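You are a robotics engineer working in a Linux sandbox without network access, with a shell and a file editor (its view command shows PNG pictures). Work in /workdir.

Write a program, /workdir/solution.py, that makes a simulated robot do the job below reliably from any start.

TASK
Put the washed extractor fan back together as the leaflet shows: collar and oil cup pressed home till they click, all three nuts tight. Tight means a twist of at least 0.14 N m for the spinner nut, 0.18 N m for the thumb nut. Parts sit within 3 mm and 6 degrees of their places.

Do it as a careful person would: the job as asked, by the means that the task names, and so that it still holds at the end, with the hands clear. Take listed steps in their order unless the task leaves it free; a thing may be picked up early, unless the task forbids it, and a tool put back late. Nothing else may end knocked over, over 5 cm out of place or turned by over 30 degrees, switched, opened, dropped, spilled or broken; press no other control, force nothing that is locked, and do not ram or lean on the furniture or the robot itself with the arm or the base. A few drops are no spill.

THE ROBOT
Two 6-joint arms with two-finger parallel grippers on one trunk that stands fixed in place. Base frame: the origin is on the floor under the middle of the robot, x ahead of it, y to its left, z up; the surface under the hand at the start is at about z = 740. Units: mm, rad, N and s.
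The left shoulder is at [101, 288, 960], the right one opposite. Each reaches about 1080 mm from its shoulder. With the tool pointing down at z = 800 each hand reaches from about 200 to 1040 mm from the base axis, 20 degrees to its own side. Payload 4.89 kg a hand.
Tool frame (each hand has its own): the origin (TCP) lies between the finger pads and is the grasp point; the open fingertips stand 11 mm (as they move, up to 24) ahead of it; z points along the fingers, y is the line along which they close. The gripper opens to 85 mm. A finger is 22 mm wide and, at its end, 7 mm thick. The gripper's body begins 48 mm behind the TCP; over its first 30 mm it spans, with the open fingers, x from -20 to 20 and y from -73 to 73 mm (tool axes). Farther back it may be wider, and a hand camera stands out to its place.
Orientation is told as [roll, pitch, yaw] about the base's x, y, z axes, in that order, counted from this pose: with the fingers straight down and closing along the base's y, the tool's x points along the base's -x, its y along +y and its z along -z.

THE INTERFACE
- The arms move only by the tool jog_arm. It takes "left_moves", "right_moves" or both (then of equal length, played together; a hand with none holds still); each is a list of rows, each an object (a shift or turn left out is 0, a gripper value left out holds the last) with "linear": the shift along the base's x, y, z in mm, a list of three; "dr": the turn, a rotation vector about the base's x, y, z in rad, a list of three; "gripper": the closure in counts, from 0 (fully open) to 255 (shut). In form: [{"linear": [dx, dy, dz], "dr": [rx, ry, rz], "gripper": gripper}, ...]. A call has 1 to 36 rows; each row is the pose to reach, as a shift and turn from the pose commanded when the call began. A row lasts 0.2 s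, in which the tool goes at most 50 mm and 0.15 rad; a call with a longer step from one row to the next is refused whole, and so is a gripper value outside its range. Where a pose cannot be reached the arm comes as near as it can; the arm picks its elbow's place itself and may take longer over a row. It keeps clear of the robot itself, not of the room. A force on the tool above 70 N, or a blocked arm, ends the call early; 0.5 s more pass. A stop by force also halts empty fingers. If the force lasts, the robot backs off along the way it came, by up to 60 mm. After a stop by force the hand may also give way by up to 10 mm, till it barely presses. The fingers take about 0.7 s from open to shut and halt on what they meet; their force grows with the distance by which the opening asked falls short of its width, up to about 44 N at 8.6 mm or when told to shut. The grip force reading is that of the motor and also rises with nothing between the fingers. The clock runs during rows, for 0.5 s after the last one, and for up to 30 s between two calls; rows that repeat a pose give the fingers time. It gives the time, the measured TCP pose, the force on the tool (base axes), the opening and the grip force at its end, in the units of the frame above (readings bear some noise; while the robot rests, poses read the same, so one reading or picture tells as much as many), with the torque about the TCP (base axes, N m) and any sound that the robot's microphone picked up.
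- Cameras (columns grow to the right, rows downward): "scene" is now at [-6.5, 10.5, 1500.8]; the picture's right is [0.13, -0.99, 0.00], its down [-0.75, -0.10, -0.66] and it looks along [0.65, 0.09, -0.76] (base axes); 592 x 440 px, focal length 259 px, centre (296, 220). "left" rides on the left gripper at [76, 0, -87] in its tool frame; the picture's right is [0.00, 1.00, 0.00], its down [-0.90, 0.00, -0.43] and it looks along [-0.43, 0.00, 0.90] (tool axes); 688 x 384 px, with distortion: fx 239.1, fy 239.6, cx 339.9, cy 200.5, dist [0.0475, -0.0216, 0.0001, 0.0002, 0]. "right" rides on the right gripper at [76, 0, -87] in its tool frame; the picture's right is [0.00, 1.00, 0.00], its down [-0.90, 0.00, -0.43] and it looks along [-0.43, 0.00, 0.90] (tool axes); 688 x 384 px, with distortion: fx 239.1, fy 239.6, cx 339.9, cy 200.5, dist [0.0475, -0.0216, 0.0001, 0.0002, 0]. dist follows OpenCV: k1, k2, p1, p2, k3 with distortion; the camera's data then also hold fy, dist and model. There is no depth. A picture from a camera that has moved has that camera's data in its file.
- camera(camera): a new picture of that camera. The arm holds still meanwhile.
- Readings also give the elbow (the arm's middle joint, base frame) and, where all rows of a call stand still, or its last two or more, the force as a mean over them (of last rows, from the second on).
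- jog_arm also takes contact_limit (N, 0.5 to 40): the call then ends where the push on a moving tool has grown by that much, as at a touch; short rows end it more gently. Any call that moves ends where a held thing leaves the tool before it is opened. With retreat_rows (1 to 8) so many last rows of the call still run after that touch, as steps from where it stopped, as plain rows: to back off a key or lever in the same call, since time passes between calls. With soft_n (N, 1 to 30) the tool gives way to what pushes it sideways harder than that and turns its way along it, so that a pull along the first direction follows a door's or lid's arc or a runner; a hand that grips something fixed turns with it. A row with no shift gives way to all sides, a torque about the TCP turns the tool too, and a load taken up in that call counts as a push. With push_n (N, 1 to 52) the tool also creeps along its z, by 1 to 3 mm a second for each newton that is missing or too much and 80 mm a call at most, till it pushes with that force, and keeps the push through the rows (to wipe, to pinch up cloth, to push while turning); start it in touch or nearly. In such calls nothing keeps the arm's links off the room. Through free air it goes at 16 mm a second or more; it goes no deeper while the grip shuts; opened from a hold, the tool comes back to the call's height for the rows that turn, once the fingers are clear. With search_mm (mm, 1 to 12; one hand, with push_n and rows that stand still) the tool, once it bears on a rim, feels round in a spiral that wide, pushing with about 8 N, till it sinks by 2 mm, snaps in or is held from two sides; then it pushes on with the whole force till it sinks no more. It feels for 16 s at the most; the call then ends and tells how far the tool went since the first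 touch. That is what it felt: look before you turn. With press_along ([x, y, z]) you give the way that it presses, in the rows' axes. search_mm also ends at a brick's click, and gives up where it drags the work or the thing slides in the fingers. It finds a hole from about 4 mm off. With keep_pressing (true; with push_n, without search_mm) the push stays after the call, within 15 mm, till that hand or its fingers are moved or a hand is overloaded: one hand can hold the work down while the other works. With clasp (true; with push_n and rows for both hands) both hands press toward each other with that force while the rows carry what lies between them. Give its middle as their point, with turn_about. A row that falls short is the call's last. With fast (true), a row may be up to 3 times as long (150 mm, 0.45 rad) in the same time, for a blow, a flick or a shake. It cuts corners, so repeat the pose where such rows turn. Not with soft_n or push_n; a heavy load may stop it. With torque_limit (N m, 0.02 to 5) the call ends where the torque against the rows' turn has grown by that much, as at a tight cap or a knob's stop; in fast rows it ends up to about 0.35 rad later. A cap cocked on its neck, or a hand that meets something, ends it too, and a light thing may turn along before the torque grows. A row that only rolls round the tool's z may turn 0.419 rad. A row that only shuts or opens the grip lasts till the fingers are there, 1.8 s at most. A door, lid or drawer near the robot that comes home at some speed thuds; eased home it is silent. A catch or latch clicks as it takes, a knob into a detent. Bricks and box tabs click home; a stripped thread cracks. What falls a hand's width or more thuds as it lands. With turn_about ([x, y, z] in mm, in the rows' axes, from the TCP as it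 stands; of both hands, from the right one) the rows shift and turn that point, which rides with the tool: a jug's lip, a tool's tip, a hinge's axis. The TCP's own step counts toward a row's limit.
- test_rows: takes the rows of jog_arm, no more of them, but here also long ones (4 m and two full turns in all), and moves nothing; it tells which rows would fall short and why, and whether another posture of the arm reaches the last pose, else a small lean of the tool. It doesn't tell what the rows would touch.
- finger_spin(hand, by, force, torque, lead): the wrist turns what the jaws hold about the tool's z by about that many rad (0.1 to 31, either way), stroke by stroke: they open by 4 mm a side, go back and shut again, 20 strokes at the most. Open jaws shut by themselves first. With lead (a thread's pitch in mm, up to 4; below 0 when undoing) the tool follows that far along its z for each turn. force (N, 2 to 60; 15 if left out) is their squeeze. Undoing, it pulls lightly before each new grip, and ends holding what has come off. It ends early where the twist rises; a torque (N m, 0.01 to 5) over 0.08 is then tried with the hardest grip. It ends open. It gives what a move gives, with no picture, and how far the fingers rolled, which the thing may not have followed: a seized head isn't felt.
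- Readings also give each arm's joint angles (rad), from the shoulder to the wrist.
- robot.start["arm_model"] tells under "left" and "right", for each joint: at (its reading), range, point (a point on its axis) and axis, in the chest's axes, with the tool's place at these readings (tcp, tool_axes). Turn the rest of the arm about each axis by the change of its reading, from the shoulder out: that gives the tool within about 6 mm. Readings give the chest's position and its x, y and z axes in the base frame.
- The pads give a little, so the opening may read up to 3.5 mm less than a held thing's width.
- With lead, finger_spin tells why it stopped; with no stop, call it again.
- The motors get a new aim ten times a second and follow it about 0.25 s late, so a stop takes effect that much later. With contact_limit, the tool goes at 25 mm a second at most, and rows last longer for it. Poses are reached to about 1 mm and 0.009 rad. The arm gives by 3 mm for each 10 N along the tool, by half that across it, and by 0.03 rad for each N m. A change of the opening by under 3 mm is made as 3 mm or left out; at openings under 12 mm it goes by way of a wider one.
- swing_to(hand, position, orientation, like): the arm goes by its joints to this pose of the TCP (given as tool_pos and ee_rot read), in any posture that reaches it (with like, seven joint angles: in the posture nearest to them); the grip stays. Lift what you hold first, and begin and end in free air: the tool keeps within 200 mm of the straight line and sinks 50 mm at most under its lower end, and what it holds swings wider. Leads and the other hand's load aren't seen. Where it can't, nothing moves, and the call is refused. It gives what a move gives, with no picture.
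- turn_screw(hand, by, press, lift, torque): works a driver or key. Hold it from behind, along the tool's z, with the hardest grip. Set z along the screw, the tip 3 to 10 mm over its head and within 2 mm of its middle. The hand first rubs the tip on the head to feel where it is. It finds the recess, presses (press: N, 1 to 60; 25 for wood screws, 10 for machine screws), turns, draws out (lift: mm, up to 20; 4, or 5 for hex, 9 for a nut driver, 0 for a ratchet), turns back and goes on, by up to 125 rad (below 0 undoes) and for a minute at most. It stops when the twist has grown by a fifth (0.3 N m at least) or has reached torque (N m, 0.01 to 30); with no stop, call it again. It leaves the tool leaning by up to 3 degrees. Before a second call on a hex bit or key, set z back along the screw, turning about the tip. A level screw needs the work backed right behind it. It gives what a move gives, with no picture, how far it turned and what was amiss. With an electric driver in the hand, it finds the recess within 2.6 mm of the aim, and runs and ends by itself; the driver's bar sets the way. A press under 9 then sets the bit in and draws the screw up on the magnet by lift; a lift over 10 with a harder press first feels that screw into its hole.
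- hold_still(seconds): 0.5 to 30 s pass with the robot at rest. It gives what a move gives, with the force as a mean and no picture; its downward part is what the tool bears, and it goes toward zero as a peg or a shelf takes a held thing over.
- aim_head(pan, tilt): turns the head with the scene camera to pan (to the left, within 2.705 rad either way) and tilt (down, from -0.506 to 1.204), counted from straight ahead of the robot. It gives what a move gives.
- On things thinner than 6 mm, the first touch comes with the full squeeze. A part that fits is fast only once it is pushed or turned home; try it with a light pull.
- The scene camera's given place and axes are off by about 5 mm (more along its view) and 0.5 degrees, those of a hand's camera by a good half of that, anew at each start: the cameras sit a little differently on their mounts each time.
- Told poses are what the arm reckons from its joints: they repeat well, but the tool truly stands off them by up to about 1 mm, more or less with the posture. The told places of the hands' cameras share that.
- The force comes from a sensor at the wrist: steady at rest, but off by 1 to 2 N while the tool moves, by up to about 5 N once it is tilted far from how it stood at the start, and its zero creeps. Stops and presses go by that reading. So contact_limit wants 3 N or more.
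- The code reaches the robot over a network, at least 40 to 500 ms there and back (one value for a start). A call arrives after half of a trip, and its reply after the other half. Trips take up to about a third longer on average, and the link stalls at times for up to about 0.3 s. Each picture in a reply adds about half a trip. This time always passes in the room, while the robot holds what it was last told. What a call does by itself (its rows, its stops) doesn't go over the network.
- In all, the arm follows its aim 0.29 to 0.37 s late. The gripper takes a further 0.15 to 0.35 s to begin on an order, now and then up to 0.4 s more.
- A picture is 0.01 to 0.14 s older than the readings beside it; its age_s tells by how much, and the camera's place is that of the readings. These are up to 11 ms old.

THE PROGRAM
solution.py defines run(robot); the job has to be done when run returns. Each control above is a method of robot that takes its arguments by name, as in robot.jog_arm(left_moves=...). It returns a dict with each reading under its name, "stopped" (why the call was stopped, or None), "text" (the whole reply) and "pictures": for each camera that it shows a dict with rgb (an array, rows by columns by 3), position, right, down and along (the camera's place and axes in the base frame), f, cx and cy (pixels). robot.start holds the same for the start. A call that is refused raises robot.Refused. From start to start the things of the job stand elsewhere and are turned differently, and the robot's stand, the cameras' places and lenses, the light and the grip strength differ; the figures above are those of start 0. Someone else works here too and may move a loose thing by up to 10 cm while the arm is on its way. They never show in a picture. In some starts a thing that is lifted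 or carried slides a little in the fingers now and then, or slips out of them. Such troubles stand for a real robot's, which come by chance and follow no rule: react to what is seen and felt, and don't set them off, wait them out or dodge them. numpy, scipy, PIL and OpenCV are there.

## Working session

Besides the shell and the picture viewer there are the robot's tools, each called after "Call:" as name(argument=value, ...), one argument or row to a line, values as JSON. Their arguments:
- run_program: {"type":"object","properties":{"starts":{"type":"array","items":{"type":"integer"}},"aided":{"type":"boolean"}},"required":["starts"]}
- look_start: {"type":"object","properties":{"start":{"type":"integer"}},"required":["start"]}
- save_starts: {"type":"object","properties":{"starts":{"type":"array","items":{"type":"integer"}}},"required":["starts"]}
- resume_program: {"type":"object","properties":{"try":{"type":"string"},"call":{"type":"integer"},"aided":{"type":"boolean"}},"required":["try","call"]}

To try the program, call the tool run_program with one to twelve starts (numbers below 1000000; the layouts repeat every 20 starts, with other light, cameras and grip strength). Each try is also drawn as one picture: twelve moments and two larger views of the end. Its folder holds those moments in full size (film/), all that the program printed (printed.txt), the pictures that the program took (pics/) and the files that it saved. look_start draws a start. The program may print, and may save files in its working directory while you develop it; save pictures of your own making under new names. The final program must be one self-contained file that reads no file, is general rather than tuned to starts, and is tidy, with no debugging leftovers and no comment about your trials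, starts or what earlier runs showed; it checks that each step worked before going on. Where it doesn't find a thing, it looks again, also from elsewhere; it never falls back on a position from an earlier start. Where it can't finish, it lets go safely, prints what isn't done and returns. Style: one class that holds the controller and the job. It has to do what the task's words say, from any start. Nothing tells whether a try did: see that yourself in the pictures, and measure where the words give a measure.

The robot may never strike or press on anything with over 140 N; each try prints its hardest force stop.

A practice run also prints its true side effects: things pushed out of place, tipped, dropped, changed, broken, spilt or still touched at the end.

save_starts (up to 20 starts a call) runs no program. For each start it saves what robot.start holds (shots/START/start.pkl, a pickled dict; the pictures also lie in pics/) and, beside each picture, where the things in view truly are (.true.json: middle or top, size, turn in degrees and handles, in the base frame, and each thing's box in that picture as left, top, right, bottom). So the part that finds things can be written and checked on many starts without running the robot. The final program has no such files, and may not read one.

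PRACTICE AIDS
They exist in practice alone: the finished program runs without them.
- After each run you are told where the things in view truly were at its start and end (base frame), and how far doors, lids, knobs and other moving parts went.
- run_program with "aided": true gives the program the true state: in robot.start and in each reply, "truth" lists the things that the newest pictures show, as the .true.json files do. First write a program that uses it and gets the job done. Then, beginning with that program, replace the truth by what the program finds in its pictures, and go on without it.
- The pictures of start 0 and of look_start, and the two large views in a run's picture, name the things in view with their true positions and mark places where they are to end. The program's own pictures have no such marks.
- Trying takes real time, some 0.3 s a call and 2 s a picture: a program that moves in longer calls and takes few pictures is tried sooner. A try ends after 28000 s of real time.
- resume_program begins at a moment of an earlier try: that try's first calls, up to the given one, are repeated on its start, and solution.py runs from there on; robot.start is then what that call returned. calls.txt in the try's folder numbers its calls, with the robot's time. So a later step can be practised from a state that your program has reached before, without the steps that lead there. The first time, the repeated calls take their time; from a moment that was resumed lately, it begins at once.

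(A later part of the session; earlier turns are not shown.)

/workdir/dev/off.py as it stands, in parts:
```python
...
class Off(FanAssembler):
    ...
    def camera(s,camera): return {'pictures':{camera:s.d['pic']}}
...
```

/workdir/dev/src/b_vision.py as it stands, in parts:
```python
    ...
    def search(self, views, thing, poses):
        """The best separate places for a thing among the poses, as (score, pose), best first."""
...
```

Call:
run_program(
  starts=[60,61,62,63,64,65,66,67,68,69],
  aided=true,
)

```text
start 60: the program ran to its end; ended at 875 s after 240 calls; force stops 0; side effects: none; picture: runs/032_start60/film.png
truly, at the start (base frame, mm): fan frame middle [647.0, 122.0, 785.0], turned -97.0 degrees; fan propeller middle [674.0, -232.0, 756.0], turned -38.0 degrees; fan guard middle [757.0, 420.0, 774.0], turned 107.0 degrees; shaft collar middle [673.0, -85.0, 746.0], turned 141.0 degrees; spinner nut middle [546.0, -89.0, 753.0], turned 32.0 degrees; oil cup middle [434.0, 109.0, 755.0], turned 35.0 degrees; thumb nut middle [480.0, 244.0, 750.0], turned 180.0 degrees; thumb nut middle [409.0, 314.0, 750.0], turned 56.0 degrees; brass nut middle [587.0, 610.0, 749.0], turned -90.0 degrees; brass nut middle [507.0, 610.0, 749.0], turned -90.0 degrees; cross bar middle [547.0, 680.0, 748.0], turned 0.0 degrees; leaflet middle [893.0, 54.0, 873.0], turned -89.0 degrees
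truly, at the end (base frame, mm): fan frame middle [646.0, 122.0, 785.0], turned -97.0 degrees; fan propeller middle [648.0, 124.0, 802.0], turned -38.0 degrees; fan guard middle [647.0, 121.0, 834.0], turned 83.0 degrees; shaft collar middle [646.0, 122.0, 780.0], turned 138.0 degrees; spinner nut middle [646.0, 122.0, 831.0], turned 39.0 degrees; oil cup middle [549.0, 46.0, 815.0], turned 35.0 degrees; thumb nut middle [567.0, 222.0, 815.0], turned 160.0 degrees; thumb nut middle [725.0, 22.0, 815.0], turned 30.0 degrees; fish cake dish middle [512.0, -560.0, 758.0], turned 30.0 degrees; omelette dish middle [512.0, -475.0, 758.0], turned 110.0 degrees; brass nut middle [507.0, 610.0, 749.0], turned -90.0 degrees; bean dish middle [597.0, -560.0, 758.0], turned -90.0 degrees; roe dish middle [597.0, -475.0, 758.0], turned -130.0 degrees; chestnut dish middle [512.0, -390.0, 758.0], turned -50.0 degrees; brass nut middle [587.0, 610.0, 749.0], turned -90.0 degrees; lotus root dish middle [597.0, -390.0, 758.0], turned -170.0 degrees
EVENT 60 121.3 None stopped in row 9 (right hand): the held thing left the tool; the commanded pose  [646.9, 121.8, 810.5]

start 61: the program ran to its end; ended at 881 s after 250 calls; force stops 0; side effects: none; picture: runs/032_start61/film.png
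truly, at the start (base frame, mm): fan frame middle [643.0, -15.0, 785.0], turned 6.0 degrees; fan propeller middle [656.0, -327.0, 756.0], turned -46.0 degrees; fan guard middle [782.0, 283.0, 774.0], turned -115.0 degrees; shaft collar middle [450.0, -23.0, 746.0], turned -99.0 degrees; spinner nut middle [488.0, -94.0, 753.0], turned -165.0 degrees; oil cup middle [488.0, -196.0, 755.0], turned 113.0 degrees; thumb nut middle [440.0, 83.0, 750.0], turned 13.0 degrees; thumb nut middle [407.0, 166.0, 750.0], turned -52.0 degrees; brass nut middle [587.0, 510.0, 749.0], turned -90.0 degrees; brass nut middle [507.0, 510.0, 749.0], turned -90.0 degrees; cross bar middle [547.0, 580.0, 748.0], turned 0.0 degrees; leaflet middle [885.0, -125.0, 873.0], turned -88.0 degrees
truly, at the end (base frame, mm): fan frame middle [643.0, -15.0, 785.0], turned 6.0 degrees; fan propeller middle [645.0, -13.0, 802.0], turned -46.0 degrees; fan guard middle [643.0, -14.0, 834.0], turned -174.0 degrees; shaft collar middle [643.0, -15.0, 780.0], turned -102.0 degrees; spinner nut middle [643.0, -15.0, 831.0], turned -173.0 degrees; oil cup middle [738.0, -92.0, 815.0], turned 113.0 degrees; thumb nut middle [563.0, -113.0, 815.0], turned -5.0 degrees; thumb nut middle [723.0, 84.0, 815.0], turned -65.0 degrees; chestnut dish middle [512.0, -490.0, 758.0], turned -50.0 degrees; omelette dish middle [512.0, -575.0, 758.0], turned 110.0 degrees; brass nut middle [507.0, 510.0, 749.0], turned -90.0 degrees; cross bar middle [547.0, 580.0, 748.0], turned 0.0 degrees; lotus root dish middle [597.0, -490.0, 758.0], turned -170.0 degrees; brass nut middle [587.0, 510.0, 749.0], turned -90.0 degrees; roe dish middle [597.0, -575.0, 758.0], turned -130.0 degrees; fish cake dish middle [512.0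, -660.0, 758.0], turned 30.0 degrees
EVENT 58 123.6 None stopped in row 10 (right hand): the held thing left the tool; the commanded pose [643.7, -14.6, 810.5]

start 62: the program ran to its end; ended at 893 s after 258 calls; force stops 1, the hardest at 70 N; side effects: none; picture: runs/032_start62/film.png
truly, at the start (base frame, mm): fan frame middle [596.0, 95.0, 785.0], turned -85.0 degrees; fan propeller middle [663.0, -196.0, 756.0], turned -33.0 degrees; fan guard middle [718.0, 361.0, 774.0], turned -83.0 degrees; shaft collar middle [758.0, -29.0, 746.0], turned -107.0 degrees; spinner nut middle [426.0, 89.0, 753.0], turned -75.0 degrees; oil cup middle [404.0, -274.0, 755.0], turned -36.0 degrees; thumb nut middle [464.0, 290.0, 750.0], turned 90.0 degrees; thumb nut middle [362.0, 76.0, 750.0], turned 41.0 degrees; brass nut middle [507.0, 560.0, 749.0], turned -90.0 degrees; brass nut middle [587.0, 560.0, 749.0], turned -90.0 degrees; cross bar middle [547.0, 630.0, 748.0], turned 0.0 degrees; leaflet middle [891.0, -10.0, 873.0], turned -90.0 degrees; radish round middle [422.0, 746.0, 757.0], turned -90.0 degrees
truly, at the end (base frame, mm): fan frame middle [595.0, 96.0, 785.0], turned -84.0 degrees; fan propeller middle [597.0, 98.0, 802.0], turned -33.0 degrees; fan guard middle [594.0, 96.0, 834.0], turned -84.0 degrees; spinner nut middle [595.0, 96.0, 831.0], turned -67.0 degrees; oil cup middle [517.0, 1.0, 815.0], turned -48.0 degrees; thumb nut middle [497.0, 177.0, 815.0], turned 76.0 degrees; thumb nut middle [693.0, 15.0, 815.0], turned 17.0 degrees; omelette dish middle [512.0, -525.0, 758.0], turned 110.0 degrees; brass nut middle [507.0, 560.0, 749.0], turned -90.0 degrees; chestnut dish middle [512.0, -440.0,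 758.0], turned -50.0 degrees; fish cake dish middle [512.0, -610.0, 758.0], turned 30.0 degrees; roe dish middle [597.0, -525.0, 758.0], turned -130.0 degrees; brass nut middle [587.0, 560.0, 749.0], turned -90.0 degrees; lotus root dish middle [597.0, -440.0, 758.0], turned -170.0 degrees; bean dish middle [597.0, -610.0, 758.0], turned -90.0 degrees; cross bar middle [547.0, 630.0, 748.0], turned 0.0 degrees

start 63: the program ran to its end; ended at 903 s after 244 calls; force stops 0; side effects: none; picture: runs/032_start63/film.png
truly, at the start (base frame, mm): fan frame middle [635.0, 54.0, 785.0], turned -80.0 degrees; fan propeller middle [603.0, -262.0, 756.0], turned -29.0 degrees; fan guard middle [751.0, 409.0, 774.0], turned 74.0 degrees; shaft collar middle [428.0, 38.0, 746.0], turned -123.0 degrees; spinner nut middle [429.0, -258.0, 753.0], turned -85.0 degrees; oil cup middle [422.0, 107.0, 755.0], turned -148.0 degrees; thumb nut middle [327.0, 113.0, 750.0], turned 16.0 degrees; thumb nut middle [390.0, 281.0, 750.0], turned 69.0 degrees; brass nut middle [587.0, 560.0, 749.0], turned -90.0 degrees; brass nut middle [507.0, 560.0, 749.0], turned -90.0 degrees; cross bar middle [547.0, 630.0, 748.0], turned 0.0 degrees; chestnut dish middle [512.0, -440.0, 758.0], turned -50.0 degrees; lotus root dish middle [597.0, -440.0, 758.0], turned -170.0 degrees; prawn dish middle [682.0, -440.0, 758.0], turned 70.0 degrees
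truly, at the end (base frame, mm): fan frame middle [634.0, 55.0, 785.0], turned -80.0 degrees; fan propeller middle [636.0, 57.0, 802.0], turned -29.0 degrees; fan guard middle [634.0, 55.0, 834.0], turned 101.0 degrees; spinner nut middle [634.0, 55.0, 831.0], turned -78.0 degrees; oil cup middle [564.0, -46.0, 815.0], turned -148.0 degrees; thumb nut middle [529.0, 128.0, 815.0], turned -3.0 degrees; thumb nut middle [738.0, -18.0, 815.0], turned 50.0 degrees; omelette dish middle [512.0, -525.0, 758.0], turned 110.0 degrees; brass nut middle [507.0, 560.0, 749.0], turned -90.0 degrees; chestnut dish middle [512.0, -440.0, 758.0], turned -50.0 degrees; fish cake dish middle [512.0, -610.0, 758.0], turned 30.0 degrees; roe dish middle [597.0, -525.0, 758.0], turned -130.0 degrees; brass nut middle [587.0, 560.0, 749.0], turned -90.0 degrees; lotus root dish middle [597.0, -440.0, 758.0], turned -170.0 degrees; cross bar middle [547.0, 630.0, 748.0], turned 0.0 degrees; bean dish middle [597.0, -610.0, 758.0], turned -90.0 degrees

start 64: the program ran to its end; ended at 953 s after 280 calls; force stops 0; side effects: none; picture: runs/032_start64/film.png
truly, at the start (base frame, mm): fan frame middle [730.0, 57.0, 785.0], turned -83.0 degrees; fan propeller middle [779.0, -290.0, 756.0], turned -93.0 degrees; fan guard middle [699.0, 352.0, 774.0], turned 167.0 degrees; shaft collar middle [613.0, -116.0, 746.0], turned -80.0 degrees; spinner nut middle [580.0, -311.0, 753.0], turned 163.0 degrees; oil cup middle [785.0, -100.0, 755.0], turned 151.0 degrees; thumb nut middle [498.0, 348.0, 750.0], turned 155.0 degrees; thumb nut middle [506.0, 140.0, 750.0], turned -124.0 degrees; brass nut middle [607.0, 560.0, 749.0], turned -90.0 degrees
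truly, at the end (base frame, mm): fan frame middle [730.0, 58.0, 785.0], turned -83.0 degrees; fan propeller middle [732.0, 57.0, 802.0], turned -93.0 degrees; fan guard middle [729.0, 58.0, 834.0], turned 97.0 degrees; spinner nut middle [730.0, 58.0, 831.0], turned 172.0 degrees; oil cup middle [654.0, -39.0, 815.0], turned -150.0 degrees; thumb nut middle [830.0, -21.0, 815.0], turned 132.0 degrees; thumb nut middle [630.0, 136.0, 815.0], turned -152.0 degrees; omelette dish middle [612.0, -525.0, 758.0], turned 110.0 degrees; brass nut middle [607.0, 560.0, 749.0], turned -90.0 degrees; chestnut dish middle [612.0, -440.0, 758.0], turned -50.0 degrees; fish cake dish middle [612.0, -610.0, 758.0], turned 30.0 degrees; cross bar middle [647.0, 630.0, 748.0], turned 0.0 degrees; roe dish middle [697.0, -525.0, 758.0], turned -130.0 degrees; brass nut middle [687.0, 560.0, 749.0], turned -90.0 degrees; radish round middle [522.0, 746.0, 757.0], turned -90.0 degrees; lotus root dish middle [697.0, -440.0, 758.0], turned -170.0 degrees
EVENT 146 415.1 thud stopped in row 5 (right hand): the held thing left the tool; the commanded pose  [654.2, -101.6, 895.7]
Mishap: stopped in row 5 (right hand): the held thing left the tool; the commanded pose is now the measured one.

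start 65: the program ran to its end; ended at 977 s after 307 calls; force stops 0; side effects: none; picture: runs/032_start65/film.png
truly, at the start (base frame, mm): fan frame middle [775.0, 76.0, 785.0], turned 1.0 degrees; fan propeller middle [774.0, -189.0, 756.0], turned 112.0 degrees; fan guard middle [742.0, 368.0, 774.0], turned 80.0 degrees; shaft collar middle [616.0, 187.0, 746.0], turned -54.0 degrees; spinner nut middle [635.0, -261.0, 753.0], turned 31.0 degrees; oil cup middle [641.0, -84.0, 755.0], turned -108.0 degrees; thumb nut middle [626.0, 60.0, 750.0], turned -77.0 degrees; thumb nut middle [509.0, 238.0, 750.0], turned 48.0 degrees; chestnut dish middle [662.0, -440.0, 758.0], turned -50.0 degrees; brass nut middle [657.0, 560.0, 749.0], turned -90.0 degrees; lotus root dish middle [747.0, -440.0, 758.0], turned -170.0 degrees
truly, at the end (base frame, mm): fan frame middle [774.0, 76.0, 785.0], turned 1.0 degrees; fan propeller middle [772.0, 76.0, 802.0], turned 112.0 degrees; fan guard middle [774.0, 76.0, 834.0], turned 1.0 degrees; shaft collar middle [774.0, 76.0, 780.0], turned -47.0 degrees; spinner nut middle [774.0, 76.0, 831.0], turned 101.0 degrees; oil cup middle [862.0, -10.0, 815.0], turned -125.0 degrees; thumb nut middle [686.0, -15.0, 815.0], turned 140.0 degrees; thumb nut middle [863.0, 167.0, 815.0], turned 27.0 degrees; omelette dish middle [662.0, -525.0, 758.0], turned 110.0 degrees; brass nut middle [657.0, 560.0, 749.0], turned -90.0 degrees; chestnut dish middle [662.0, -440.0, 758.0], turned -50.0 degrees; fish cake dish middle [662.0, -610.0, 758.0], turned 30.0 degrees; radish round middle [572.0, 746.0, 757.0], turned -90.0 degrees; cross bar middle [697.0, 630.0, 748.0], turned 0.0 degrees; roe dish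 middle [747.0, -525.0, 758.0], turned -130.0 degrees; brass nut middle [737.0, 560.0, 749.0], turned -90.0 degrees
EVENT 100 173.9 thud stopped in row 6 (right hand): the held thing left the tool; the commanded pose  [698.2, -106.8, 874.1]
Mishap: stopped in row 6 (right hand): the held thing left the tool; the commanded pose is now the measured one.

start 66: the program ran to its end; ended at 888 s after 244 calls; force stops 0; side effects: none; picture: runs/032_start66/film.png
truly, at the start (base frame, mm): fan frame middle [726.0, -33.0, 785.0], turned -90.0 degrees; fan propeller middle [745.0, -282.0, 756.0], turned -91.0 degrees; fan guard middle [516.0, 233.0, 774.0], turned 89.0 degrees; shaft collar middle [547.0, -322.0, 746.0], turned 40.0 degrees; spinner nut middle [627.0, -236.0, 753.0], turned 167.0 degrees; oil cup middle [448.0, -301.0, 755.0], turned 112.0 degrees; thumb nut middle [466.0, 41.0, 750.0], turned -72.0 degrees; thumb nut middle [525.0, -34.0, 750.0], turned 110.0 degrees; brass nut middle [687.0, 460.0, 749.0], turned -90.0 degrees; brass nut middle [607.0, 460.0, 749.0], turned -90.0 degrees; lotus root dish middle [697.0, -540.0, 758.0], turned -170.0 degrees; chestnut dish middle [612.0, -540.0, 758.0], turned -50.0 degrees; cross bar middle [647.0, 530.0, 748.0], turned 0.0 degrees; prawn dish middle [782.0, -540.0, 758.0], turned 70.0 degrees; leaflet middle [996.0, -96.0, 873.0], turned -91.0 degrees
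truly, at the end (base frame, mm): fan frame middle [726.0, -33.0, 785.0], turned -90.0 degrees; fan propeller middle [729.0, -34.0, 802.0], turned -91.0 degrees; fan guard middle [726.0, -33.0, 834.0], turned 89.0 degrees; spinner nut middle [726.0, -33.0, 831.0], turned 174.0 degrees; oil cup middle [638.0, -120.0, 815.0], turned 111.0 degrees; thumb nut middle [815.0, -124.0, 815.0], turned -95.0 degrees; thumb nut middle [637.0, 57.0, 815.0], turned 93.0 degrees; chestnut dish middle [612.0, -540.0, 758.0], turned -50.0 degrees; radish round middle [522.0, 646.0, 757.0], turned -90.0 degrees; brass nut middle [607.0, 460.0, 749.0], turned -90.0 degrees; omelette dish middle [612.0, -625.0, 758.0], turned 110.0 degrees; cross bar middle [647.0, 530.0, 748.0], turned 0.0 degrees; lotus root dish middle [697.0, -540.0, 758.0], turned -170.0 degrees; small cutting board middle [522.0, 720.0, 743.0], turned -90.0 degrees; brass nut middle [687.0, 460.0, 749.0], turned -90.0 degrees; fish cake dish middle [612.0, -710.0, 758.0], turned 30.0 degrees

start 67: the program ran to its end; ended at 950 s after 240 calls; force stops 0; side effects: none; picture: runs/032_start67/film.png
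truly, at the start (base frame, mm): fan frame middle [604.0, 42.0, 785.0], turned -89.0 degrees; fan propeller middle [654.0, -240.0, 756.0], turned 171.0 degrees; fan guard middle [517.0, 310.0, 774.0], turned -110.0 degrees; shaft collar middle [391.0, -190.0, 746.0], turned 15.0 degrees; spinner nut middle [535.0, -167.0, 753.0], turned 88.0 degrees; oil cup middle [418.0, -23.0, 755.0], turned 87.0 degrees; thumb nut middle [442.0, -104.0, 750.0], turned 30.0 degrees; thumb nut middle [564.0, -109.0, 750.0], turned -163.0 degrees; chestnut dish middle [512.0, -440.0, 758.0], turned -50.0 degrees; lotus root dish middle [597.0, -440.0, 758.0], turned -170.0 degrees; brass nut middle [507.0, 560.0, 749.0], turned -90.0 degrees; brass nut middle [587.0, 560.0, 749.0], turned -90.0 degrees; prawn dish middle [682.0, -440.0, 758.0], turned 70.0 degrees; omelette dish middle [512.0, -525.0, 758.0], turned 110.0 degrees; cross bar middle [547.0, 630.0, 748.0], turned 0.0 degrees; roe dish middle [597.0, -525.0, 758.0], turned -130.0 degrees
truly, at the end (base frame, mm): fan frame middle [603.0, 42.0, 785.0], turned -89.0 degrees; fan propeller middle [602.0, 40.0, 802.0], turned 170.0 degrees; fan guard middle [603.0, 42.0, 834.0], turned -89.0 degrees; spinner nut middle [603.0, 42.0, 831.0], turned 96.0 degrees; oil cup middle [518.0, -47.0, 815.0], turned 87.0 degrees; thumb nut middle [695.0, -46.0, 815.0], turned 11.0 degrees; thumb nut middle [511.0, 130.0, 815.0], turned 90.0 degrees; omelette dish middle [512.0, -525.0, 758.0], turned 110.0 degrees; brass nut middle [507.0, 560.0, 749.0], turned -90.0 degrees; chestnut dish middle [512.0, -440.0, 758.0], turned -50.0 degrees; fish cake dish middle [512.0, -610.0, 758.0], turned 30.0 degrees; roe dish middle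 [597.0, -525.0, 758.0], turned -130.0 degrees; brass nut middle [587.0, 560.0, 749.0], turned -90.0 degrees; lotus root dish middle [597.0, -440.0, 758.0], turned -170.0 degrees; cross bar middle [547.0, 630.0, 748.0], turned 0.0 degrees; bean dish middle [597.0, -610.0, 758.0], turned -90.0 degrees
EVENT 57 140.6 None stopped in row 5 (right hand): the held thing left the tool; the commanded pose  [603.9, 42.8, 810.2]

start 68: the program ran to its end; ended at 980 s after 270 calls; force stops 0; side effects: none; picture: runs/032_start68/film.png
truly, at the start (base frame, mm): fan frame middle [530.0, -108.0, 785.0], turned 170.0 degrees; fan propeller middle [682.0, -348.0, 756.0], turned -94.0 degrees; fan guard middle [725.0, 223.0, 774.0], turned -80.0 degrees; shaft collar middle [352.0, -220.0, 746.0], turned 24.0 degrees; spinner nut middle [495.0, -335.0, 753.0], turned 80.0 degrees; oil cup middle [699.0, -227.0, 755.0], turned 139.0 degrees; thumb nut middle [725.0, -1.0, 750.0], turned -32.0 degrees; thumb nut middle [664.0, 67.0, 750.0], turned -10.0 degrees; lotus root dish middle [597.0, -590.0, 758.0], turned -170.0 degrees; prawn dish middle [682.0, -590.0, 758.0], turned 70.0 degrees; chestnut dish middle [512.0, -590.0, 758.0], turned -50.0 degrees; brass nut middle [587.0, 410.0, 749.0], turned -90.0 degrees; roe dish middle [597.0, -675.0, 758.0], turned -130.0 degrees; pea dish middle [682.0, -675.0, 758.0], turned -10.0 degrees; brass nut middle [507.0, 410.0, 749.0], turned -90.0 degrees; omelette dish middle [512.0, -675.0, 758.0], turned 110.0 degrees
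truly, at the end (base frame, mm): fan frame middle [529.0, -108.0, 785.0], turned 170.0 degrees; fan propeller middle [531.0, -109.0, 802.0], turned -95.0 degrees; fan guard middle [528.0, -108.0, 834.0], turned -10.0 degrees; spinner nut middle [529.0, -108.0, 831.0], turned 87.0 degrees; oil cup middle [458.0, -7.0, 815.0], turned 138.0 degrees; thumb nut middle [633.0, -35.0, 815.0], turned -47.0 degrees; thumb nut middle [424.0, -181.0, 815.0], turned -33.0 degrees; chestnut dish middle [512.0, -590.0, 758.0], turned -50.0 degrees; radish round middle [422.0, 596.0, 757.0], turned -90.0 degrees; cross bar middle [547.0, 480.0, 748.0], turned 0.0 degrees; brass nut middle [507.0, 410.0, 749.0], turned -90.0 degrees; lotus root dish middle [597.0, -590.0, 758.0], turned -170.0 degrees; omelette dish middle [512.0, -675.0, 758.0], turned 110.0 degrees; press tub middle [547.0, 670.0, 799.0], turned -90.0 degrees; brass nut middle [587.0, 410.0, 749.0], turned -90.0 degrees; small cutting board middle [422.0, 670.0, 743.0], turned -90.0 degrees

start 69: the program ran to its end; ended at 866 s after 240 calls; force stops 0; side effects: none; picture: runs/032_start69/film.png
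truly, at the start (base frame, mm): fan frame middle [723.0, 23.0, 785.0], turned -91.0 degrees; fan propeller middle [779.0, -203.0, 756.0], turned -62.0 degrees; fan guard middle [784.0, 288.0, 774.0], turned -10.0 degrees; shaft collar middle [529.0, 79.0, 746.0], turned 11.0 degrees; spinner nut middle [575.0, -135.0, 753.0], turned 112.0 degrees; oil cup middle [583.0, -229.0, 755.0], turned 34.0 degrees; thumb nut middle [575.0, 6.0, 750.0], turned 176.0 degrees; thumb nut middle [578.0, 182.0, 750.0], turned -64.0 degrees; brass nut middle [607.0, 510.0, 749.0], turned -90.0 degrees; brass nut middle [687.0, 510.0, 749.0], turned -90.0 degrees; cross bar middle [647.0, 580.0, 748.0], turned 0.0 degrees; chestnut dish middle [612.0, -490.0, 758.0], turned -50.0 degrees; lotus root dish middle [697.0, -490.0, 758.0], turned -170.0 degrees
truly, at the end (base frame, mm): fan frame middle [722.0, 23.0, 785.0], turned -91.0 degrees; fan propeller middle [724.0, 24.0, 802.0], turned -61.0 degrees; fan guard middle [722.0, 23.0, 834.0], turned -91.0 degrees; spinner nut middle [722.0, 23.0, 831.0], turned 119.0 degrees; oil cup middle [633.0, -62.0, 815.0], turned 33.0 degrees; thumb nut middle [810.0, -68.0, 815.0], turned 145.0 degrees; thumb nut middle [633.0, 115.0, 815.0], turned -88.0 degrees; chestnut dish middle [612.0, -490.0, 758.0], turned -50.0 degrees; brass nut middle [607.0, 510.0, 749.0], turned -90.0 degrees; omelette dish middle [612.0, -575.0, 758.0], turned 110.0 degrees; radish round middle [522.0, 696.0, 757.0], turned -90.0 degrees; cross bar middle [647.0, 580.0, 748.0], turned 0.0 degrees; fish cake dish middle [612.0, -660.0, 758.0], turned 30.0 degrees; brass nut middle [687.0, 510.0, 749.0], turned -90.0 degrees; lotus root dish middle [697.0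, -490.0, 758.0], turned -170.0 degrees; roe dish middle [697.0, -575.0, 758.0], turned -130.0 degrees
EVENT 59 120.3 None stopped in row 4 (right hand): the held thing left the tool; the commanded pose  [724.1, 23.3, 810.1]
```

```bash
cd /workdir/runs; grep -n -i "force\b\|above\|70 N" 032_start62/all.txt | grep -v "changed by as much" | cut -c1-420; echo; grep -v "refine\|grip_plan" 032_start62/log.txt | cut -c1-230 | head -90
```

```text
40:61 jog_arm {'push_n': 32}  [0. 0. 0.] 117.3 right [596.7, 95.4, 810.4] [-0.002, -0.002, 0.001] [-2.0, -0.7, 3.7] [-0.06, 0.06, 0.02] 14.3 GF 0.0 [0.585, 0.784, 0.0, 1.347, 2.133, 1.574, 0.583] stopped in row 9 (right hand): the force on the tool passed its limit at 70 N (the readings are from after the stop); the commanded pose is now the measured one snap
78:123 finger_spin {'by': 31, 'force': 15, 'torque': 0.21, 'lead': 1.25}  [] 266.6 right [596.2, 95.3, 852.7] [-0.014, -0.005, -2.082] [-0.6, -0.2, -0.2] [0.03, -0.07, 0.0] 48.1 GF 0.0 [0.581, 0.735, 0.0, 1.311, 2.035, 1.56, 2.663] None None
79:124 finger_spin {'by': 31, 'force': 15, 'torque': 0.21, 'lead': 1.25}  [] 334.3 right [596.0, 95.4, 851.3] [-0.005, -0.002, -2.079] [-0.7, 0.4, -0.6] [-0.04, -0.1, 0.02] 48.1 GF 0.0 [0.583, 0.735, 0.0, 1.318, 2.049, 1.567, 2.662] None None
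80:125 finger_spin {'by': 31, 'force': 15, 'torque': 0.21, 'lead': 1.25}  [] 371.5 right [596.1, 95.3, 851.0] [0.014, 0.008, 0.971] [-0.8, 0.3, -0.6] [-0.03, -0.12, 0.01] 48.1 GF 0.0 [0.581, 0.738, 0.0, 1.309, 2.035, 1.562, -0.389] the twist at the wrist rose to the torque asked for None
145:226 finger_spin {'by': 31, 'force': 15, 'torque': 0.27, 'lead': 1.25}  [] 584.3 left [694.1, 15.3, 837.8] [-0.002, -0.017, -2.958] [0.3, 1.1, 0.1] [-0.18, 0.02, 0.0] 40.3 GF 0.2 [0.387, 0.773, 0.0, 1.283, 2.04, 1.564, -2.571] None None
146:227 finger_spin {'by': 31, 'force': 15, 'torque': 0.27, 'lead': 1.25}  [] 647.9 left [694.1, 15.3, 836.4] [-0.014, -0.009, -2.954] [0.5, 0.7, -0.3] [-0.11, 0.05, 0.01] 39.3 GF 0.0 [0.391, 0.777, 0.0, 1.281, 2.042, 1.578, -2.562] None None
147:228 finger_spin {'by': 31, 'force': 15, 'torque': 0.27, 'lead': 1.25}  [] 683.7 left [694.2, 15.6, 836.4] [0.004, 0.019, -0.473] [0.1, 0.2, -0.4] [-0.04, 0.01, 0.01] 39.3 GF 0.1 [0.391, 0.777, 0.0, 1.278, 2.037, 1.576, -0.082] the twist at the wrist rose to the torque asked for None
163:253 finger_spin {'by': 31, 'force': 15, 'torque': 0.27, 'lead': 1.25}  [] 785.4 left [497.7, 177.1, 838.2] [-0.012, 0.002, -2.791] [0.4, 0.2, -0.5] [-0.05, 0.03, 0.0] 40.8 GF 0.0 [0.241, 0.281, 0.0, 2.114, 2.388, 1.583, -2.55] None None
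164:254 finger_spin {'by': 31, 'force': 15, 'torque': 0.27, 'lead': 1.25}  [] 851.3 left [496.8, 177.3, 835.8] [-0.017, 0.0, -2.782] [0.7, 0.4, -0.2] [-0.08, 0.08, -0.01] 40.8 GF 0.1 [0.243, 0.286, 0.0, 2.114, 2.389, 1.585, -2.539] None None
165:255 finger_spin {'by': 31, 'force': 15, 'torque': 0.27, 'lead': 1.25}  [] 886.6 left [497.0, 177.4, 835.7] [0.005, 0.005, -0.49] [0.5, 0.3, -0.3] [-0.06, 0.05, 0.01] 40.3 GF 0.0 [0.239, 0.284, 0.0, 2.119, 2.398, 1.578, -0.251] the twist at the wrist rose to the torque asked for None

   #10 p4 t17 find_frame r () -> (view view view view) 
   #20 p7 t36 measure_frame l (left) -> None [595.1  95.9 740.  275.7] err [-0.9  0.9]
   #28 p10 t52 measure_frame r (right) -> None [594.4  95.6 740.  275.5] err [-1.6  0.6]
   #28 p10 t52 list_guesses r () -> None collar[[758.0, -28.0], [360.0, 75.0], [462.0, 292.0]] propeller[[660.0, -198.0]] spinner nut[[425.0, 90.0]] oil cup[[405.0, -272.0]] guard[[718.0, 362.0]] thumb nut[[360.0, 78.0], [462.0, 2
   #32 p11 t69 measure_frame r (right) -> None [594.3  95.7 740.  275.6] err [-1.7  0.7]
   #35 p12 t73 spot r (collar) -> (collar [756.9 -28.4 740.    0. ])  TRUTH [([758.0, -29.0, 746.0], 0)]
      #38 jog_arm t82 {'contact_limit': 6} [758.0, -29.3, 788.2] [0.002, 0.0, 0.0] F [-0.3, 0.1, 0.1] w 46.3 None None 
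      #40 jog_arm t84 {'contact_limit': 6} [759.0, -28.7, 766.8] [0.004, 0.0, 0.0] F [0.1, -0.3, 0.2] w 46.3 None None 
   #43 p14 t88 take r (collar) -> True 
   #44 p14 t88 fetch r (collar) -> None 
      #48 jog_arm t94 {'contact_limit': 8} [596.1, 95.2, 865.0] [-0.005, -0.002, 0.0] F [0.4, -0.1, -0.6] w 27.3 None None 
   #53 p17 t97 line_up r (collar) -> None 
      #54 jog_arm t99 {'contact_limit': 4} [595.9, 95.6, 853.9] [0.004, 0.0, 0.0] F [1.2, -0.6, -0.6] w 27.3 stopped in row 8 (right hand): touch None 
      #55 jog_arm t105 {'push_n': 10, 'search_mm': 5} [596.2, 95.4, 802.4] [-0.01, -0.005, 0.0] F [-0.2, 0.1, 1.1] w 27.3 stopped in row 12 (right hand): it sank and bears again, or is held from two sides None 
      #56 jog_arm t108 {'push_n': 2} [596.3, 95.4, 802.4] [-0.01, -0.005, 0.0] F [-0.2, 0.1, 2.6] w 27.3 None None 
   #56 p17 t108 lower r (collar) -> None foot 36.2
      #60 jog_arm t115 {'contact_limit': 4} [596.4, 95.6, 811.5] [-0.002, -0.004, 0.0] F [-0.2, 0.3, 0.7] w 15.1 stopped in row 10 (right hand): touch None 
      #61 jog_arm t117 {'push_n': 32} [596.7, 95.4, 810.4] [-0.002, -0.002, 0.001] F [-2.0, -0.7, 3.7] w 14.3 stopped in row 9 (right hand): the force on the tool passed its limit at 70 N (the readings are from after the stop) sna
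      #62 jog_arm t120 {'push_n': 2} [596.7, 95.9, 810.3] [-0.002, -0.005, 0.001] F [-0.1, 0.0, 2.3] w 14.8 None None 
   #63 p17 t122 press_home r (collar) -> None 
   #65 p17 t125 install r (collar) -> None 
   #69 p18 t127 measure_frame r (right) -> None [594.1  95.8 740.  275.6] err [-1.9  0.8]
   #72 p19 t132 spot r (propeller) -> (propeller [ 660.1 -197.7  740.     0. ])  TRUTH [([663.0, -196.0, 756.0], 0)]
      #75 jog_arm t140 {'contact_limit': 6} [661.9, -198.4, 806.6] [0.0, 0.0, 0.001] F [0.3, -0.1, -0.1] w 58.0 None None 
      #77 jog_arm t142 {'contact_limit': 6} [661.8, -197.5, 783.3] [0.0, 0.002, 0.001] F [0.1, -0.5, -0.2] w 58.0 None None 
   #80 p21 t146 take r (propeller) -> True 
   #81 p21 t146 fetch r (propeller) -> None 
      #85 jog_arm t153 {'contact_limit': 8} [595.3, 96.1, 881.8] [-0.007, 0.001, 0.002] F [-0.1, 0.3, -0.7] w 40.0 None None 
   #88 p23 t154 line_up r (propeller) -> None 
      #89 jog_arm t162 {'contact_limit': 4} [596.7, 95.2, 829.5] [0.002, 0.003, 0.002] F [-0.1, 0.0, 0.0] w 40.0 stopped in row 36 (right hand): touch None 
   #89 p23 t162 lower r (propeller) -> None foot 46.6
   #94 p24 t168 seen_on r (propeller) -> [594.1  95.8 786.    0. ]  TRUTH [([598.0, 97.0, 802.0], 0)]
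   #94 p24 t168 install r (propeller) -> None 
   #101 p25 t171 measure_frame r (right) -> None [594.1  95.6 740.  275.6] err [-1.9  0.6]
   #103 p26 t174 spot r (spinner nut) -> (spinner nut [424.7  89.5 740.    0. ])  TRUTH [([426.0, 89.0, 753.0], 0)]
      #106 jog_arm t182 {'contact_limit': 6} [426.5, 89.6, 800.7] [-0.007, 0.0, 0.002] F [-0.6, 0.1, -0.1] w 50.7 None None 
      #108 jog_arm t184 {'contact_limit': 6} [426.3, 88.6, 768.6] [0.0, 0.002, 0.002] F [0.0, 0.2, -0.3] w 50.7 None None 
   #111 p28 t188 take r (spinner nut) -> True 
   #112 p28 t188 fetch r (spinner nut) -> None 
      #115 jog_arm t193 {'contact_limit': 8} [595.8, 95.6, 867.1] [0.0, 0.003, -0.003] F [-0.4, 0.0, -0.8] w 32.0 None None 
   #120 p31 t195 line_up r (spinner nut) -> None 
      #121 jog_arm t198 {'contact_limit': 4} [596.1, 95.6, 855.5] [0.0, -0.005, -0.003] F [-0.2, -0.4, -0.2] w 32.0 stopped in row 10 (right hand): touch None 
   #121 p31 t198 lower r (spinner nut) -> None foot 86.3
      #122 jog_arm t200 {'push_n': 5} [596.1, 95.6, 855.4] [0.002, -0.005, -0.003] F [-1.0, -0.7, 4.3] w 32.0 None None 
      #123 finger_spin t267 {'by': 31, 'force': 15, 'torque': 0.21, 'lead': 1.25} [596.2, 95.3, 852.7] [-0.014, -0.005, -2.082] F [-0.6, -0.2, -0.2] w 48.1 None None 17.802
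      #124 finger_spin t334 {'by': 31, 'force': 15, 'torque': 0.21, 'lead': 1.25} [596.0, 95.4, 851.3] [-0.005, -0.002, -2.079] F [-0.7, 0.4, -0.6] w 48.1 None None 15.708
      #125 finger_spin t372 {'by': 31, 'force': 15, 'torque': 0.21, 'lead': 1.25} [596.1, 95.3, 851.0] [0.014, 0.008, 0.971] F [-0.8, 0.3, -0.6] w 48.1 the twist at the wrist rose to the torque asked for None 3.962
   #125 p31 t372 tighten r (spinner nut) -> None foot 81.8
   #127 p31 t374 install r (spinner nut) -> None 
   #131 p32 t376 measure_frame r (right) -> None [594.1  95.8 740.  275.5] err [-1.9  0.8]
   #133 p33 t380 spot r (oil cup) -> (oil cup [ 403.1 -274.   740.     0. ])  TRUTH [([404.0, -274.0, 755.0], 0)]
      #136 jog_arm t388 {'contact_limit': 6} [404.8, -274.7, 805.2] [-0.003, -0.003, 0.0] F [-0.8, 0.3, -0.1] w 48.1 None None 
      #138 jog_arm t390 {'contact_limit': 6} [405.1, -274.7, 777.4] [0.005, -0.002, 0.0] F [-1.0, 0.3, 0.0] w 48.1 None None 
   #141 p35 t394 take r (oil cup) -> True 
   #142 p35 t394 fetch r (oil cup) -> None 
      #146 jog_arm t402 {'contact_limit': 8} [517.4, -0.4, 854.7] [0.005, 0.002, 0.0] F [-0.7, -0.2, -0.5] w 29.1 None None 
   #153 p39 t406 line_up r (oil cup) -> None 
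      #154 jog_arm t410 {'contact_limit': 4} [518.0, 0.4, 838.5] [-0.004, 0.0, 0.0] F [-0.9, 0.3, 0.2] w 29.1 stopped in row 14 (right hand): touch None 
   #154 p39 t410 lower r (oil cup) -> None foot 61.1
      #158 jog_arm t417 {'contact_limit': 4} [517.9, 0.5, 855.3] [0.004, -0.004, 0.0] F [-0.9, 0.3, 0.1] w 20.3 stopped in row 8 (right hand): touch None 
      #159 jog_arm t420 {'push_n': 22} [518.4, 1.1, 853.9] [0.002, -0.005, 0.0] F [-5.2, -2.5, 22.3] w 20.8 None snap 
      #160 jog_arm t423 {'push_n': 2} [518.4, 0.9, 854.1] [0.002, -0.004, 0.0] F [-0.7, 0.3, 2.4] w 20.3 None None 
   #161 p39 t424 press_home r (oil cup) -> None 
   #163 p39 t427 install r (oil cup) -> None 
   #168 p40 t435 measure_frame l (left) -> None [595.1  96.1 740.  275.7] err [-0.9  1.1]
   #171 p41 t440 spot l (guard) -> (guard [717.3 362.  740.   97.2])  TRUTH [([718.0, 361.0, 774.0], 0)]
      #174 jog_arm t446 {'contact_limit': 6} [718.5, 362.3, 842.7] [0.0, 0.007, 0.119] F [0.6, 0.0, 0.5] w 62.4 None None 
      #176 jog_arm t448 {'contact_limit': 6} [718.0, 361.8, 818.2] [-0.001, -0.001, 0.127] F [0.3, 0.3, 0.1] w 62.4 None None 
   #179 p43 t452 take l (guard) -> True 
   #180 p43 t452 fetch l (guard) -> None 
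      #184 jog_arm t460 {'contact_limit': 8} [595.7, 95.8, 905.4] [-0.004, 0.0, 0.103] F [0.5, 0.6, -0.9] w 43.9 None None 
   #192 p47 t466 line_up l (guard) -> None 
      #193 jog_arm t468 {'contact_limit': 4} [595.5, 96.2, 895.3] [0.0, 0.002, 0.139] F [-1.1, 0.3, -0.3] w 43.9 stopped in row 9 (left hand): touch None 
      #194 jog_arm t475 {'push_n': 10, 'search_mm': 5} [594.1, 95.7, 880.6] [0.003, -0.014, 0.129] F [0.8, -0.2, 1.1] w 43.9 stopped in row 12 (left hand): it sank and bears again, or is held from two sides None 
      #195 jog_arm t478 {'push_n': 2} [594.1, 95.7, 880.6] [0.004, -0.012, 0.131] F [0.8, 0.4, -0.5] w 43.9 None None 
   #195 p47 t478 lower l (guard) -> None foot 62.7
   #199 p48 t483 seen_on l (guard) -> [595.1  96.1 800.    0. ]  TRUTH [([595.0, 95.0, 834.0], 0)]
   #199 p48 t483 install l (guard) -> None 
   #203 p49 t484 measure_frame l (left) -> None [594.9  96.2 740.  275.7] err [-1.1  1.2]
   #205 p50 t487 spot l (thumb nut) -> (thumb nut [361.2  76.2 740.    0. ])  TRUTH [([464.0, 290.0, 750.0], 0), ([362.0, 76.0, 750.0], 0)]
      #208 jog_arm t495 {'contact_limit': 6} [362.4, 75.8, 796.0] [0.002, 0.0, 0.002] F [0.2, 0.3, 0.3] w 45.2 None None 
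      #210 jog_arm t498 {'contact_limit': 6} [361.8, 76.0, 767.4] [-0.003, 0.0, -0.005] F [0.3, 0.2, 0.5] w 45.2 None None 
   #213 p52 t500 take l (thumb nut) -> True 
   #214 p52 t500 fetch l (thumb nut) -> None 
      #218 jog_arm t510 {'contact_limit': 8} [693.9, 15.4, 854.8] [0.002, -0.002, -0.002] F [0.2, 0.6, 0.0] w 26.8 None None 
   #223 p55 t513 line_up l (thumb nut) -> None 
      #224 jog_arm t516 {'contact_limit': 4} [695.1, 15.3, 840.1] [-0.005, -0.002, -0.002] F [0.8, 1.3, 0.6] w 26.5 stopped in row 12 (left hand): touch None 
   #224 p55 t516 lower l (thumb nut) -> None foot 72.4
      #225 jog_arm t518 {'push_n': 5} [695.1, 15.3, 840.1] [-0.005, -0.003, -0.002] F [-0.6, 1.3, 4.4] w 26.5 None None 
      #226 finger_spin t584 {'by': 31, 'force': 15, 'torque': 0.27, 'lead': 1.25} [694.1, 15.3, 837.8] [-0.002, -0.017, -2.958] F [0.3, 1.1, 0.1] w 40.3 None None 18.675
```

```bash
cd /workdir/runs; grep -H "passed its limit" 0[12]*/all.txt 03*/all.txt 2>/dev/null | sed -E 's/\[[^]]*\] stopped.*limit at/ LIMIT/' | cut -c1-210; echo; grep -h "'push_n': \(32\|40\)}" 02[5-9]*/all.txt 03*/all.txt | awk '{print}' | sed -E 's/.*push_n.: ([0-9]+).*\] \[[^]]*\] (\[[^]]*\]) \[[^]]*\] ([0-9.]+) GF [^]]*\] (.*)/\1 \2 \3 \4/' | cut -c1-120 | awk '{k=$1" "$NF; c[k]++} END{for(k in c) print k,c[k]}'; grep -h "'push_n': \(22\|30\)}" 02[5-9]*/all.txt 03*/all.txt | awk '{k=$4" "$NF; c[k]++} END{for(k in c) print k,c[k]}'
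```

```text
022_start3/all.txt:608 jog_arm {}  [  -0.5    0.  -108.7] 1375.8 right [672.5, -701.6, 813.5] [0.0, 0.0, 0.787] [-0.8, -0.3, 0.7] [0.04, 0.01, -0.02] 45.4 stopped in row 7 (right hand): the force on the tool pa
032_start62/all.txt:61 jog_arm {'push_n': 32}  [0. 0. 0.] 117.3 right [596.7, 95.4, 810.4] [-0.002, -0.002, 0.001] [-2.0, -0.7, 3.7] [-0.06, 0.06, 0.02] 14.3 GF 0.0  LIMIT 70 N (the readings are from after the 

54 0.2 1
58 0. 1
57 [-0.19, 1
56 [-0.19, 1
59 [-0.27, 1
59 [0.08 1
56 [-0.2, 1
58 [-0.0 1
59 [-0. 1
59 0. 3
56 [-0.1 1
57 0.22 1
57 0 1
58 [-0.14 1
70 [-0.18 1
59 [-0.1 1
59 [-0.09, 1
68 [-0.26 1
55 0.2 1
32 ar 1
72 [-0.0 1
53 0.2 1
71 0 1
57 [-0.04 1
61 [-0.1, 1
72 [-0.1 1
51 [-0.1, 1
57 0.27 1
57 [-0.14, 1
59 0.2 1
32 snap 13
60 0 1
74 0 1
61 [-0.19, 1
59 [-0.28 1
56 0.1 1
57 0. 2
62 [-0.24 1
57 [-0.18 1
22} snap 45
```

```bash
cd /workdir/runs; python - <<'E'
import glob,re,collections
c=collections.Counter()
for f in sorted(glob.glob('02[3-9]*/all.txt')+glob.glob('03*/all.txt')):
    L=open(f).read().splitlines()
    for i,l in enumerate(L):
        m=re.search(r"\{'push_n': (\d+)\}",l)
        if m and int(m[1])>=20:
            v=re.findall(r"\[[^\]]*\]",l)
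            st='limit' if 'limit' in l else 'left' if 'left the' in l else 'other' if 'stopped' in l else '-'
            c[m[1],st,l.split()[-1]]+=1
            if m[1]=='32' and f>'029': print(f[:12],re.findall(r"\[[^\]]*\]",L[i-1])[1],v[1],v[3],v[4],l.split(' GF')[0].split()[-1],st)
print(c)
E
```

```text
029_start23/ [634.5, 54.5, 810.9] [634.8, 55.0, 809.7] [-8.2, -4.5, 32.6] [-0.34, 0.17, -0.02] snap -
029_start26/ [725.7, -33.9, 811.1] [725.8, -33.3, 809.8] [-8.4, -2.0, 31.7] [-0.03, 0.27, 0.03] snap -
029_start27/ [604.4, 43.5, 811.6] [604.7, 43.3, 810.2] [-7.1, -2.8, 33.6] [-0.2, 0.28, -0.04] snap -
029_start28/ [530.1, -108.8, 811.3] [529.9, -108.5, 810.2] [-7.3, -1.8, 31.8] [0.02, 0.19, -0.01] snap -
029_start29/ [723.5, 22.5, 811.7] [723.6, 23.0, 810.4] [-7.2, -4.3, 31.1] [-0.24, 0.28, -0.03] snap -
029_start31/ [583.7, -3.8, 811.6] [583.9, -2.9, 810.5] [-8.1, -3.3, 33.4] [-0.06, 0.28, 0.0] snap -
029_start36/ [770.8, 57.1, 811.9] [771.1, 57.7, 810.1] [-5.1, -2.6, 32.5] [-0.19, 0.22, 0.0] snap -
029_start44/ [729.8, 57.2, 811.1] [729.9, 57.6, 809.7] [-4.1, -2.3, 32.6] [-0.1, 0.32, 0.05] snap -
029_start51/ [582.5, -3.2, 811.0] [582.4, -2.1, 809.6] [-7.1, -2.3, 31.5] [-0.14, 0.34, 0.0] snap -
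029_start59/ [449.8, -137.9, 811.5] [449.9, -138.1, 810.4] [-6.9, -1.3, 31.9] [0.05, 0.27, 0.01] snap -
030_start0/a [647.3, 121.6, 812.1] [647.2, 122.5, 810.8] [-7.4, -5.1, 31.6] [-0.27, 0.21, 0.03] snap -
030_start10/ [657.6, -49.4, 811.6] [658.1, -48.5, 810.2] [-7.5, -1.4, 32.5] [-0.14, 0.24, -0.03] snap -
030_start2/a [597.0, 94.6, 811.5] [597.0, 95.5, 810.0] [-4.4, -2.7, 31.2] [-0.2, 0.17, 0.02] snap -
030_start4/a [730.4, 57.6, 811.2] [730.7, 57.9, 809.9] [-6.9, -4.3, 33.6] [-0.19, 0.41, -0.01] snap -
030_start5/a [776.0, 75.6, 811.5] [776.0, 76.5, 810.2] [-7.1, -3.5, 31.9] [-0.18, 0.22, 0.01] snap -
030_start6/a [726.5, -32.8, 811.6] [727.0, -32.1, 809.7] [-7.2, -0.9, 31.3] [-0.17, 0.36, -0.02] snap -
030_start9/a [723.6, 23.4, 811.7] [724.0, 25.5, 810.2] [-6.5, -1.8, 31.1] [-0.01, 0.39, -0.01] snap -
031_start0/a [647.0, 122.2, 812.2] [647.4, 122.6, 810.8] [-7.2, -5.1, 31.9] [-0.24, 0.29, -0.02] 15.6 -
031_start2/a [596.5, 94.6, 811.4] [596.4, 95.6, 810.2] [-6.1, -3.6, 32.5] [-0.16, 0.25, 0.04] 12.4 -
031_start4/a [730.2, 57.7, 811.1] [730.4, 57.9, 809.8] [-7.1, -4.3, 31.5] [-0.14, 0.3, 0.02] 11.9 -
031_start9/a [723.6, 24.3, 811.9] [723.9, 24.9, 810.5] [-6.8, -2.6, 32.9] [0.03, 0.47, -0.03] 12.1 -
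032_start60/ [647.1, 121.4, 811.6] [647.0, 122.1, 810.4] [-7.9, -5.9, 32.2] [-0.2, 0.28, 0.0] 13.3 -
032_start61/ [643.5, -15.4, 811.6] [643.7, -14.7, 810.4] [-7.2, -2.4, 31.5] [-0.17, 0.25, 0.01] 13.1 -
032_start62/ [596.4, 95.6, 811.5] [596.7, 95.4, 810.4] [-2.0, -0.7, 3.7] [-0.06, 0.06, 0.02] 14.3 limit
032_start63/ [634.9, 54.7, 811.7] [635.1, 54.8, 810.4] [-5.8, -4.9, 30.7] [-0.14, 0.19, 0.0] 15.6 -
032_start64/ [730.4, 57.7, 811.3] [730.7, 58.8, 809.9] [-7.9, -3.0, 32.3] [-0.13, 0.28, -0.03] 13.3 -
032_start65/ [774.6, 76.6, 811.1] [774.8, 77.6, 809.8] [-7.3, -2.2, 32.5] [-0.17, 0.29, -0.01] 10.8 -
032_start66/ [726.4, -34.0, 811.9] [727.0, -33.7, 810.6] [-8.3, -3.6, 32.0] [-0.08, 0.22, -0.01] 15.1 -
032_start67/ [604.0, 42.5, 811.4] [603.8, 43.3, 810.1] [-7.2, -2.9, 32.5] [-0.19, 0.3, 0.02] 12.8 -
032_start68/ [530.4, -108.4, 811.9] [530.6, -107.6, 810.6] [-6.9, -2.6, 31.5] [-0.21, 0.23, 0.01] 15.7 -
032_start69/ [723.8, 23.4, 811.5] [723.9, 24.4, 810.0] [-8.1, -2.5, 34.2] [-0.11, 0.38, 0.0] 13.6 -
Counter({('32', '-', 'snap'): 57, ('22', '-', 'snap'): 48, ('32', 'limit', 'snap'): 1})
```

```bash
cd /workdir; cat > solution.py <<'E'
def run(robot):
    for f in (12, 16, 19, 22, 25, 28, 32):
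        d = robot.jog_arm(right_moves=[{'linear': [0, 0, 0]}] * 8, push_n=f)
        print(f, d['time'], d['right_tool_pos'], d['right_ft_force'], d['right_grip_width'], d.get('heard'), str(d.get('stopped'))[:60])
        if d.get('heard'): break
E
sed -n 58,62p runs/032_start62/calls.txt | cut -c1-150
```

```text
58 111.1 s jog_arm
59 112.7 s jog_arm
60 115.2 s jog_arm
61 117.3 s jog_arm
62 120.5 s jog_arm
```

Call:
resume_program(
  try="032_start62",
  call=60,
  aided=true,
)

```text
start 62: the program ran to its end; ended at 128 s after 5 calls; force stops 0; side effects: fan collar is still touched; picture: runs/033_start62/film.png
truly, at the start (base frame, mm): fan frame middle [596.0, 95.0, 785.0], turned -85.0 degrees; fan propeller middle [663.0, -196.0, 756.0], turned -33.0 degrees; fan guard middle [718.0, 361.0, 774.0], turned -83.0 degrees; shaft collar middle [758.0, -29.0, 746.0], turned -107.0 degrees; spinner nut middle [426.0, 89.0, 753.0], turned -75.0 degrees; oil cup middle [404.0, -274.0, 755.0], turned -36.0 degrees; thumb nut middle [464.0, 290.0, 750.0], turned 90.0 degrees; thumb nut middle [362.0, 76.0, 750.0], turned 41.0 degrees; brass nut middle [507.0, 560.0, 749.0], turned -90.0 degrees; brass nut middle [587.0, 560.0, 749.0], turned -90.0 degrees; cross bar middle [547.0, 630.0, 748.0], turned 0.0 degrees; leaflet middle [891.0, -10.0, 873.0], turned -90.0 degrees; radish round middle [422.0, 746.0, 757.0], turned -90.0 degrees
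truly, at the end (base frame, mm): fan frame middle [596.0, 95.0, 785.0], turned -85.0 degrees; fan propeller middle [663.0, -196.0, 756.0], turned -33.0 degrees; fan guard middle [718.0, 361.0, 774.0], turned -83.0 degrees; shaft collar middle [596.0, 95.0, 780.0], turned -106.0 degrees; spinner nut middle [426.0, 89.0, 753.0], turned -75.0 degrees; oil cup middle [404.0, -274.0, 755.0], turned -36.0 degrees; thumb nut middle [464.0, 290.0, 750.0], turned 90.0 degrees; thumb nut middle [362.0, 76.0, 750.0], turned 41.0 degrees; brass nut middle [507.0, 560.0, 749.0], turned -90.0 degrees; brass nut middle [587.0, 560.0, 749.0], turned -90.0 degrees; cross bar middle [547.0, 630.0, 748.0], turned 0.0 degrees; leaflet middle [891.0, -10.0, 873.0], turned -90.0 degrees; radish round middle [422.0, 746.0, 757.0], turned -90.0 degrees; press tub middle [547.0, 820.0, 799.0], turned -90.0 degrees; small cutting board middle [422.0, 820.0, 743.0], turned -90.0 degrees; pressing plate middle [675.0, 820.0, 760.0], turned -90.0 degrees
12 117.5 [596.1, 95.5, 811.4] [-2.7, -2.1, 12.5] 15.1 None None
16 119.8 [596.1, 95.6, 811.3] [-3.8, -2.9, 16.7] 15.6 None None
19 122.2 [596.1, 95.7, 811.3] [-4.2, -3.1, 18.7] 15.6 None None
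22 124.5 [596.1, 95.8, 811.2] [-4.7, -3.7, 20.9] 16.1 None None
25 127.5 [596.1, 96.3, 810.2] [-6.0, -2.3, 24.7] 12.7 snap None
```

```bash
cd /workdir; cat > solution.py <<'E'
import numpy as np
def run(robot):
    s = robot.start
    h = 'right' if s['time'] < 400 else 'left'
    name = 'spinner nut' if h == 'right' else 'thumb nut'
    def yaw():
        d = robot.camera(camera=h)
        p = np.array(s[h + '_tool_pos'])
        T = [t for t in d['truth'] if t['name'] == name]
        t = min(T, key=lambda t: np.hypot(*(np.array(t['centre'][:2]) - p[:2])))
        return t['yaw'], t['centre'][2]
    print('open', s[h + '_moment'], yaw())
    d = robot.jog_arm(**{h + '_moves': [{'gripper': 255}]})
    print('shut', d[h + '_moment'], d[h + '_grip_width'], yaw())
    for k in range(12):
        d = robot.jog_arm(**{h + '_moves': [{'dr': [0, 0, -0.015]}] * 3})
        print(k, d[h + '_ee_rot'][2], d[h + '_moment'][2], yaw(), d.get('heard'))
        if abs(d[h + '_moment'][2]) > 0.4: break
E
```

```text
(no output)
```

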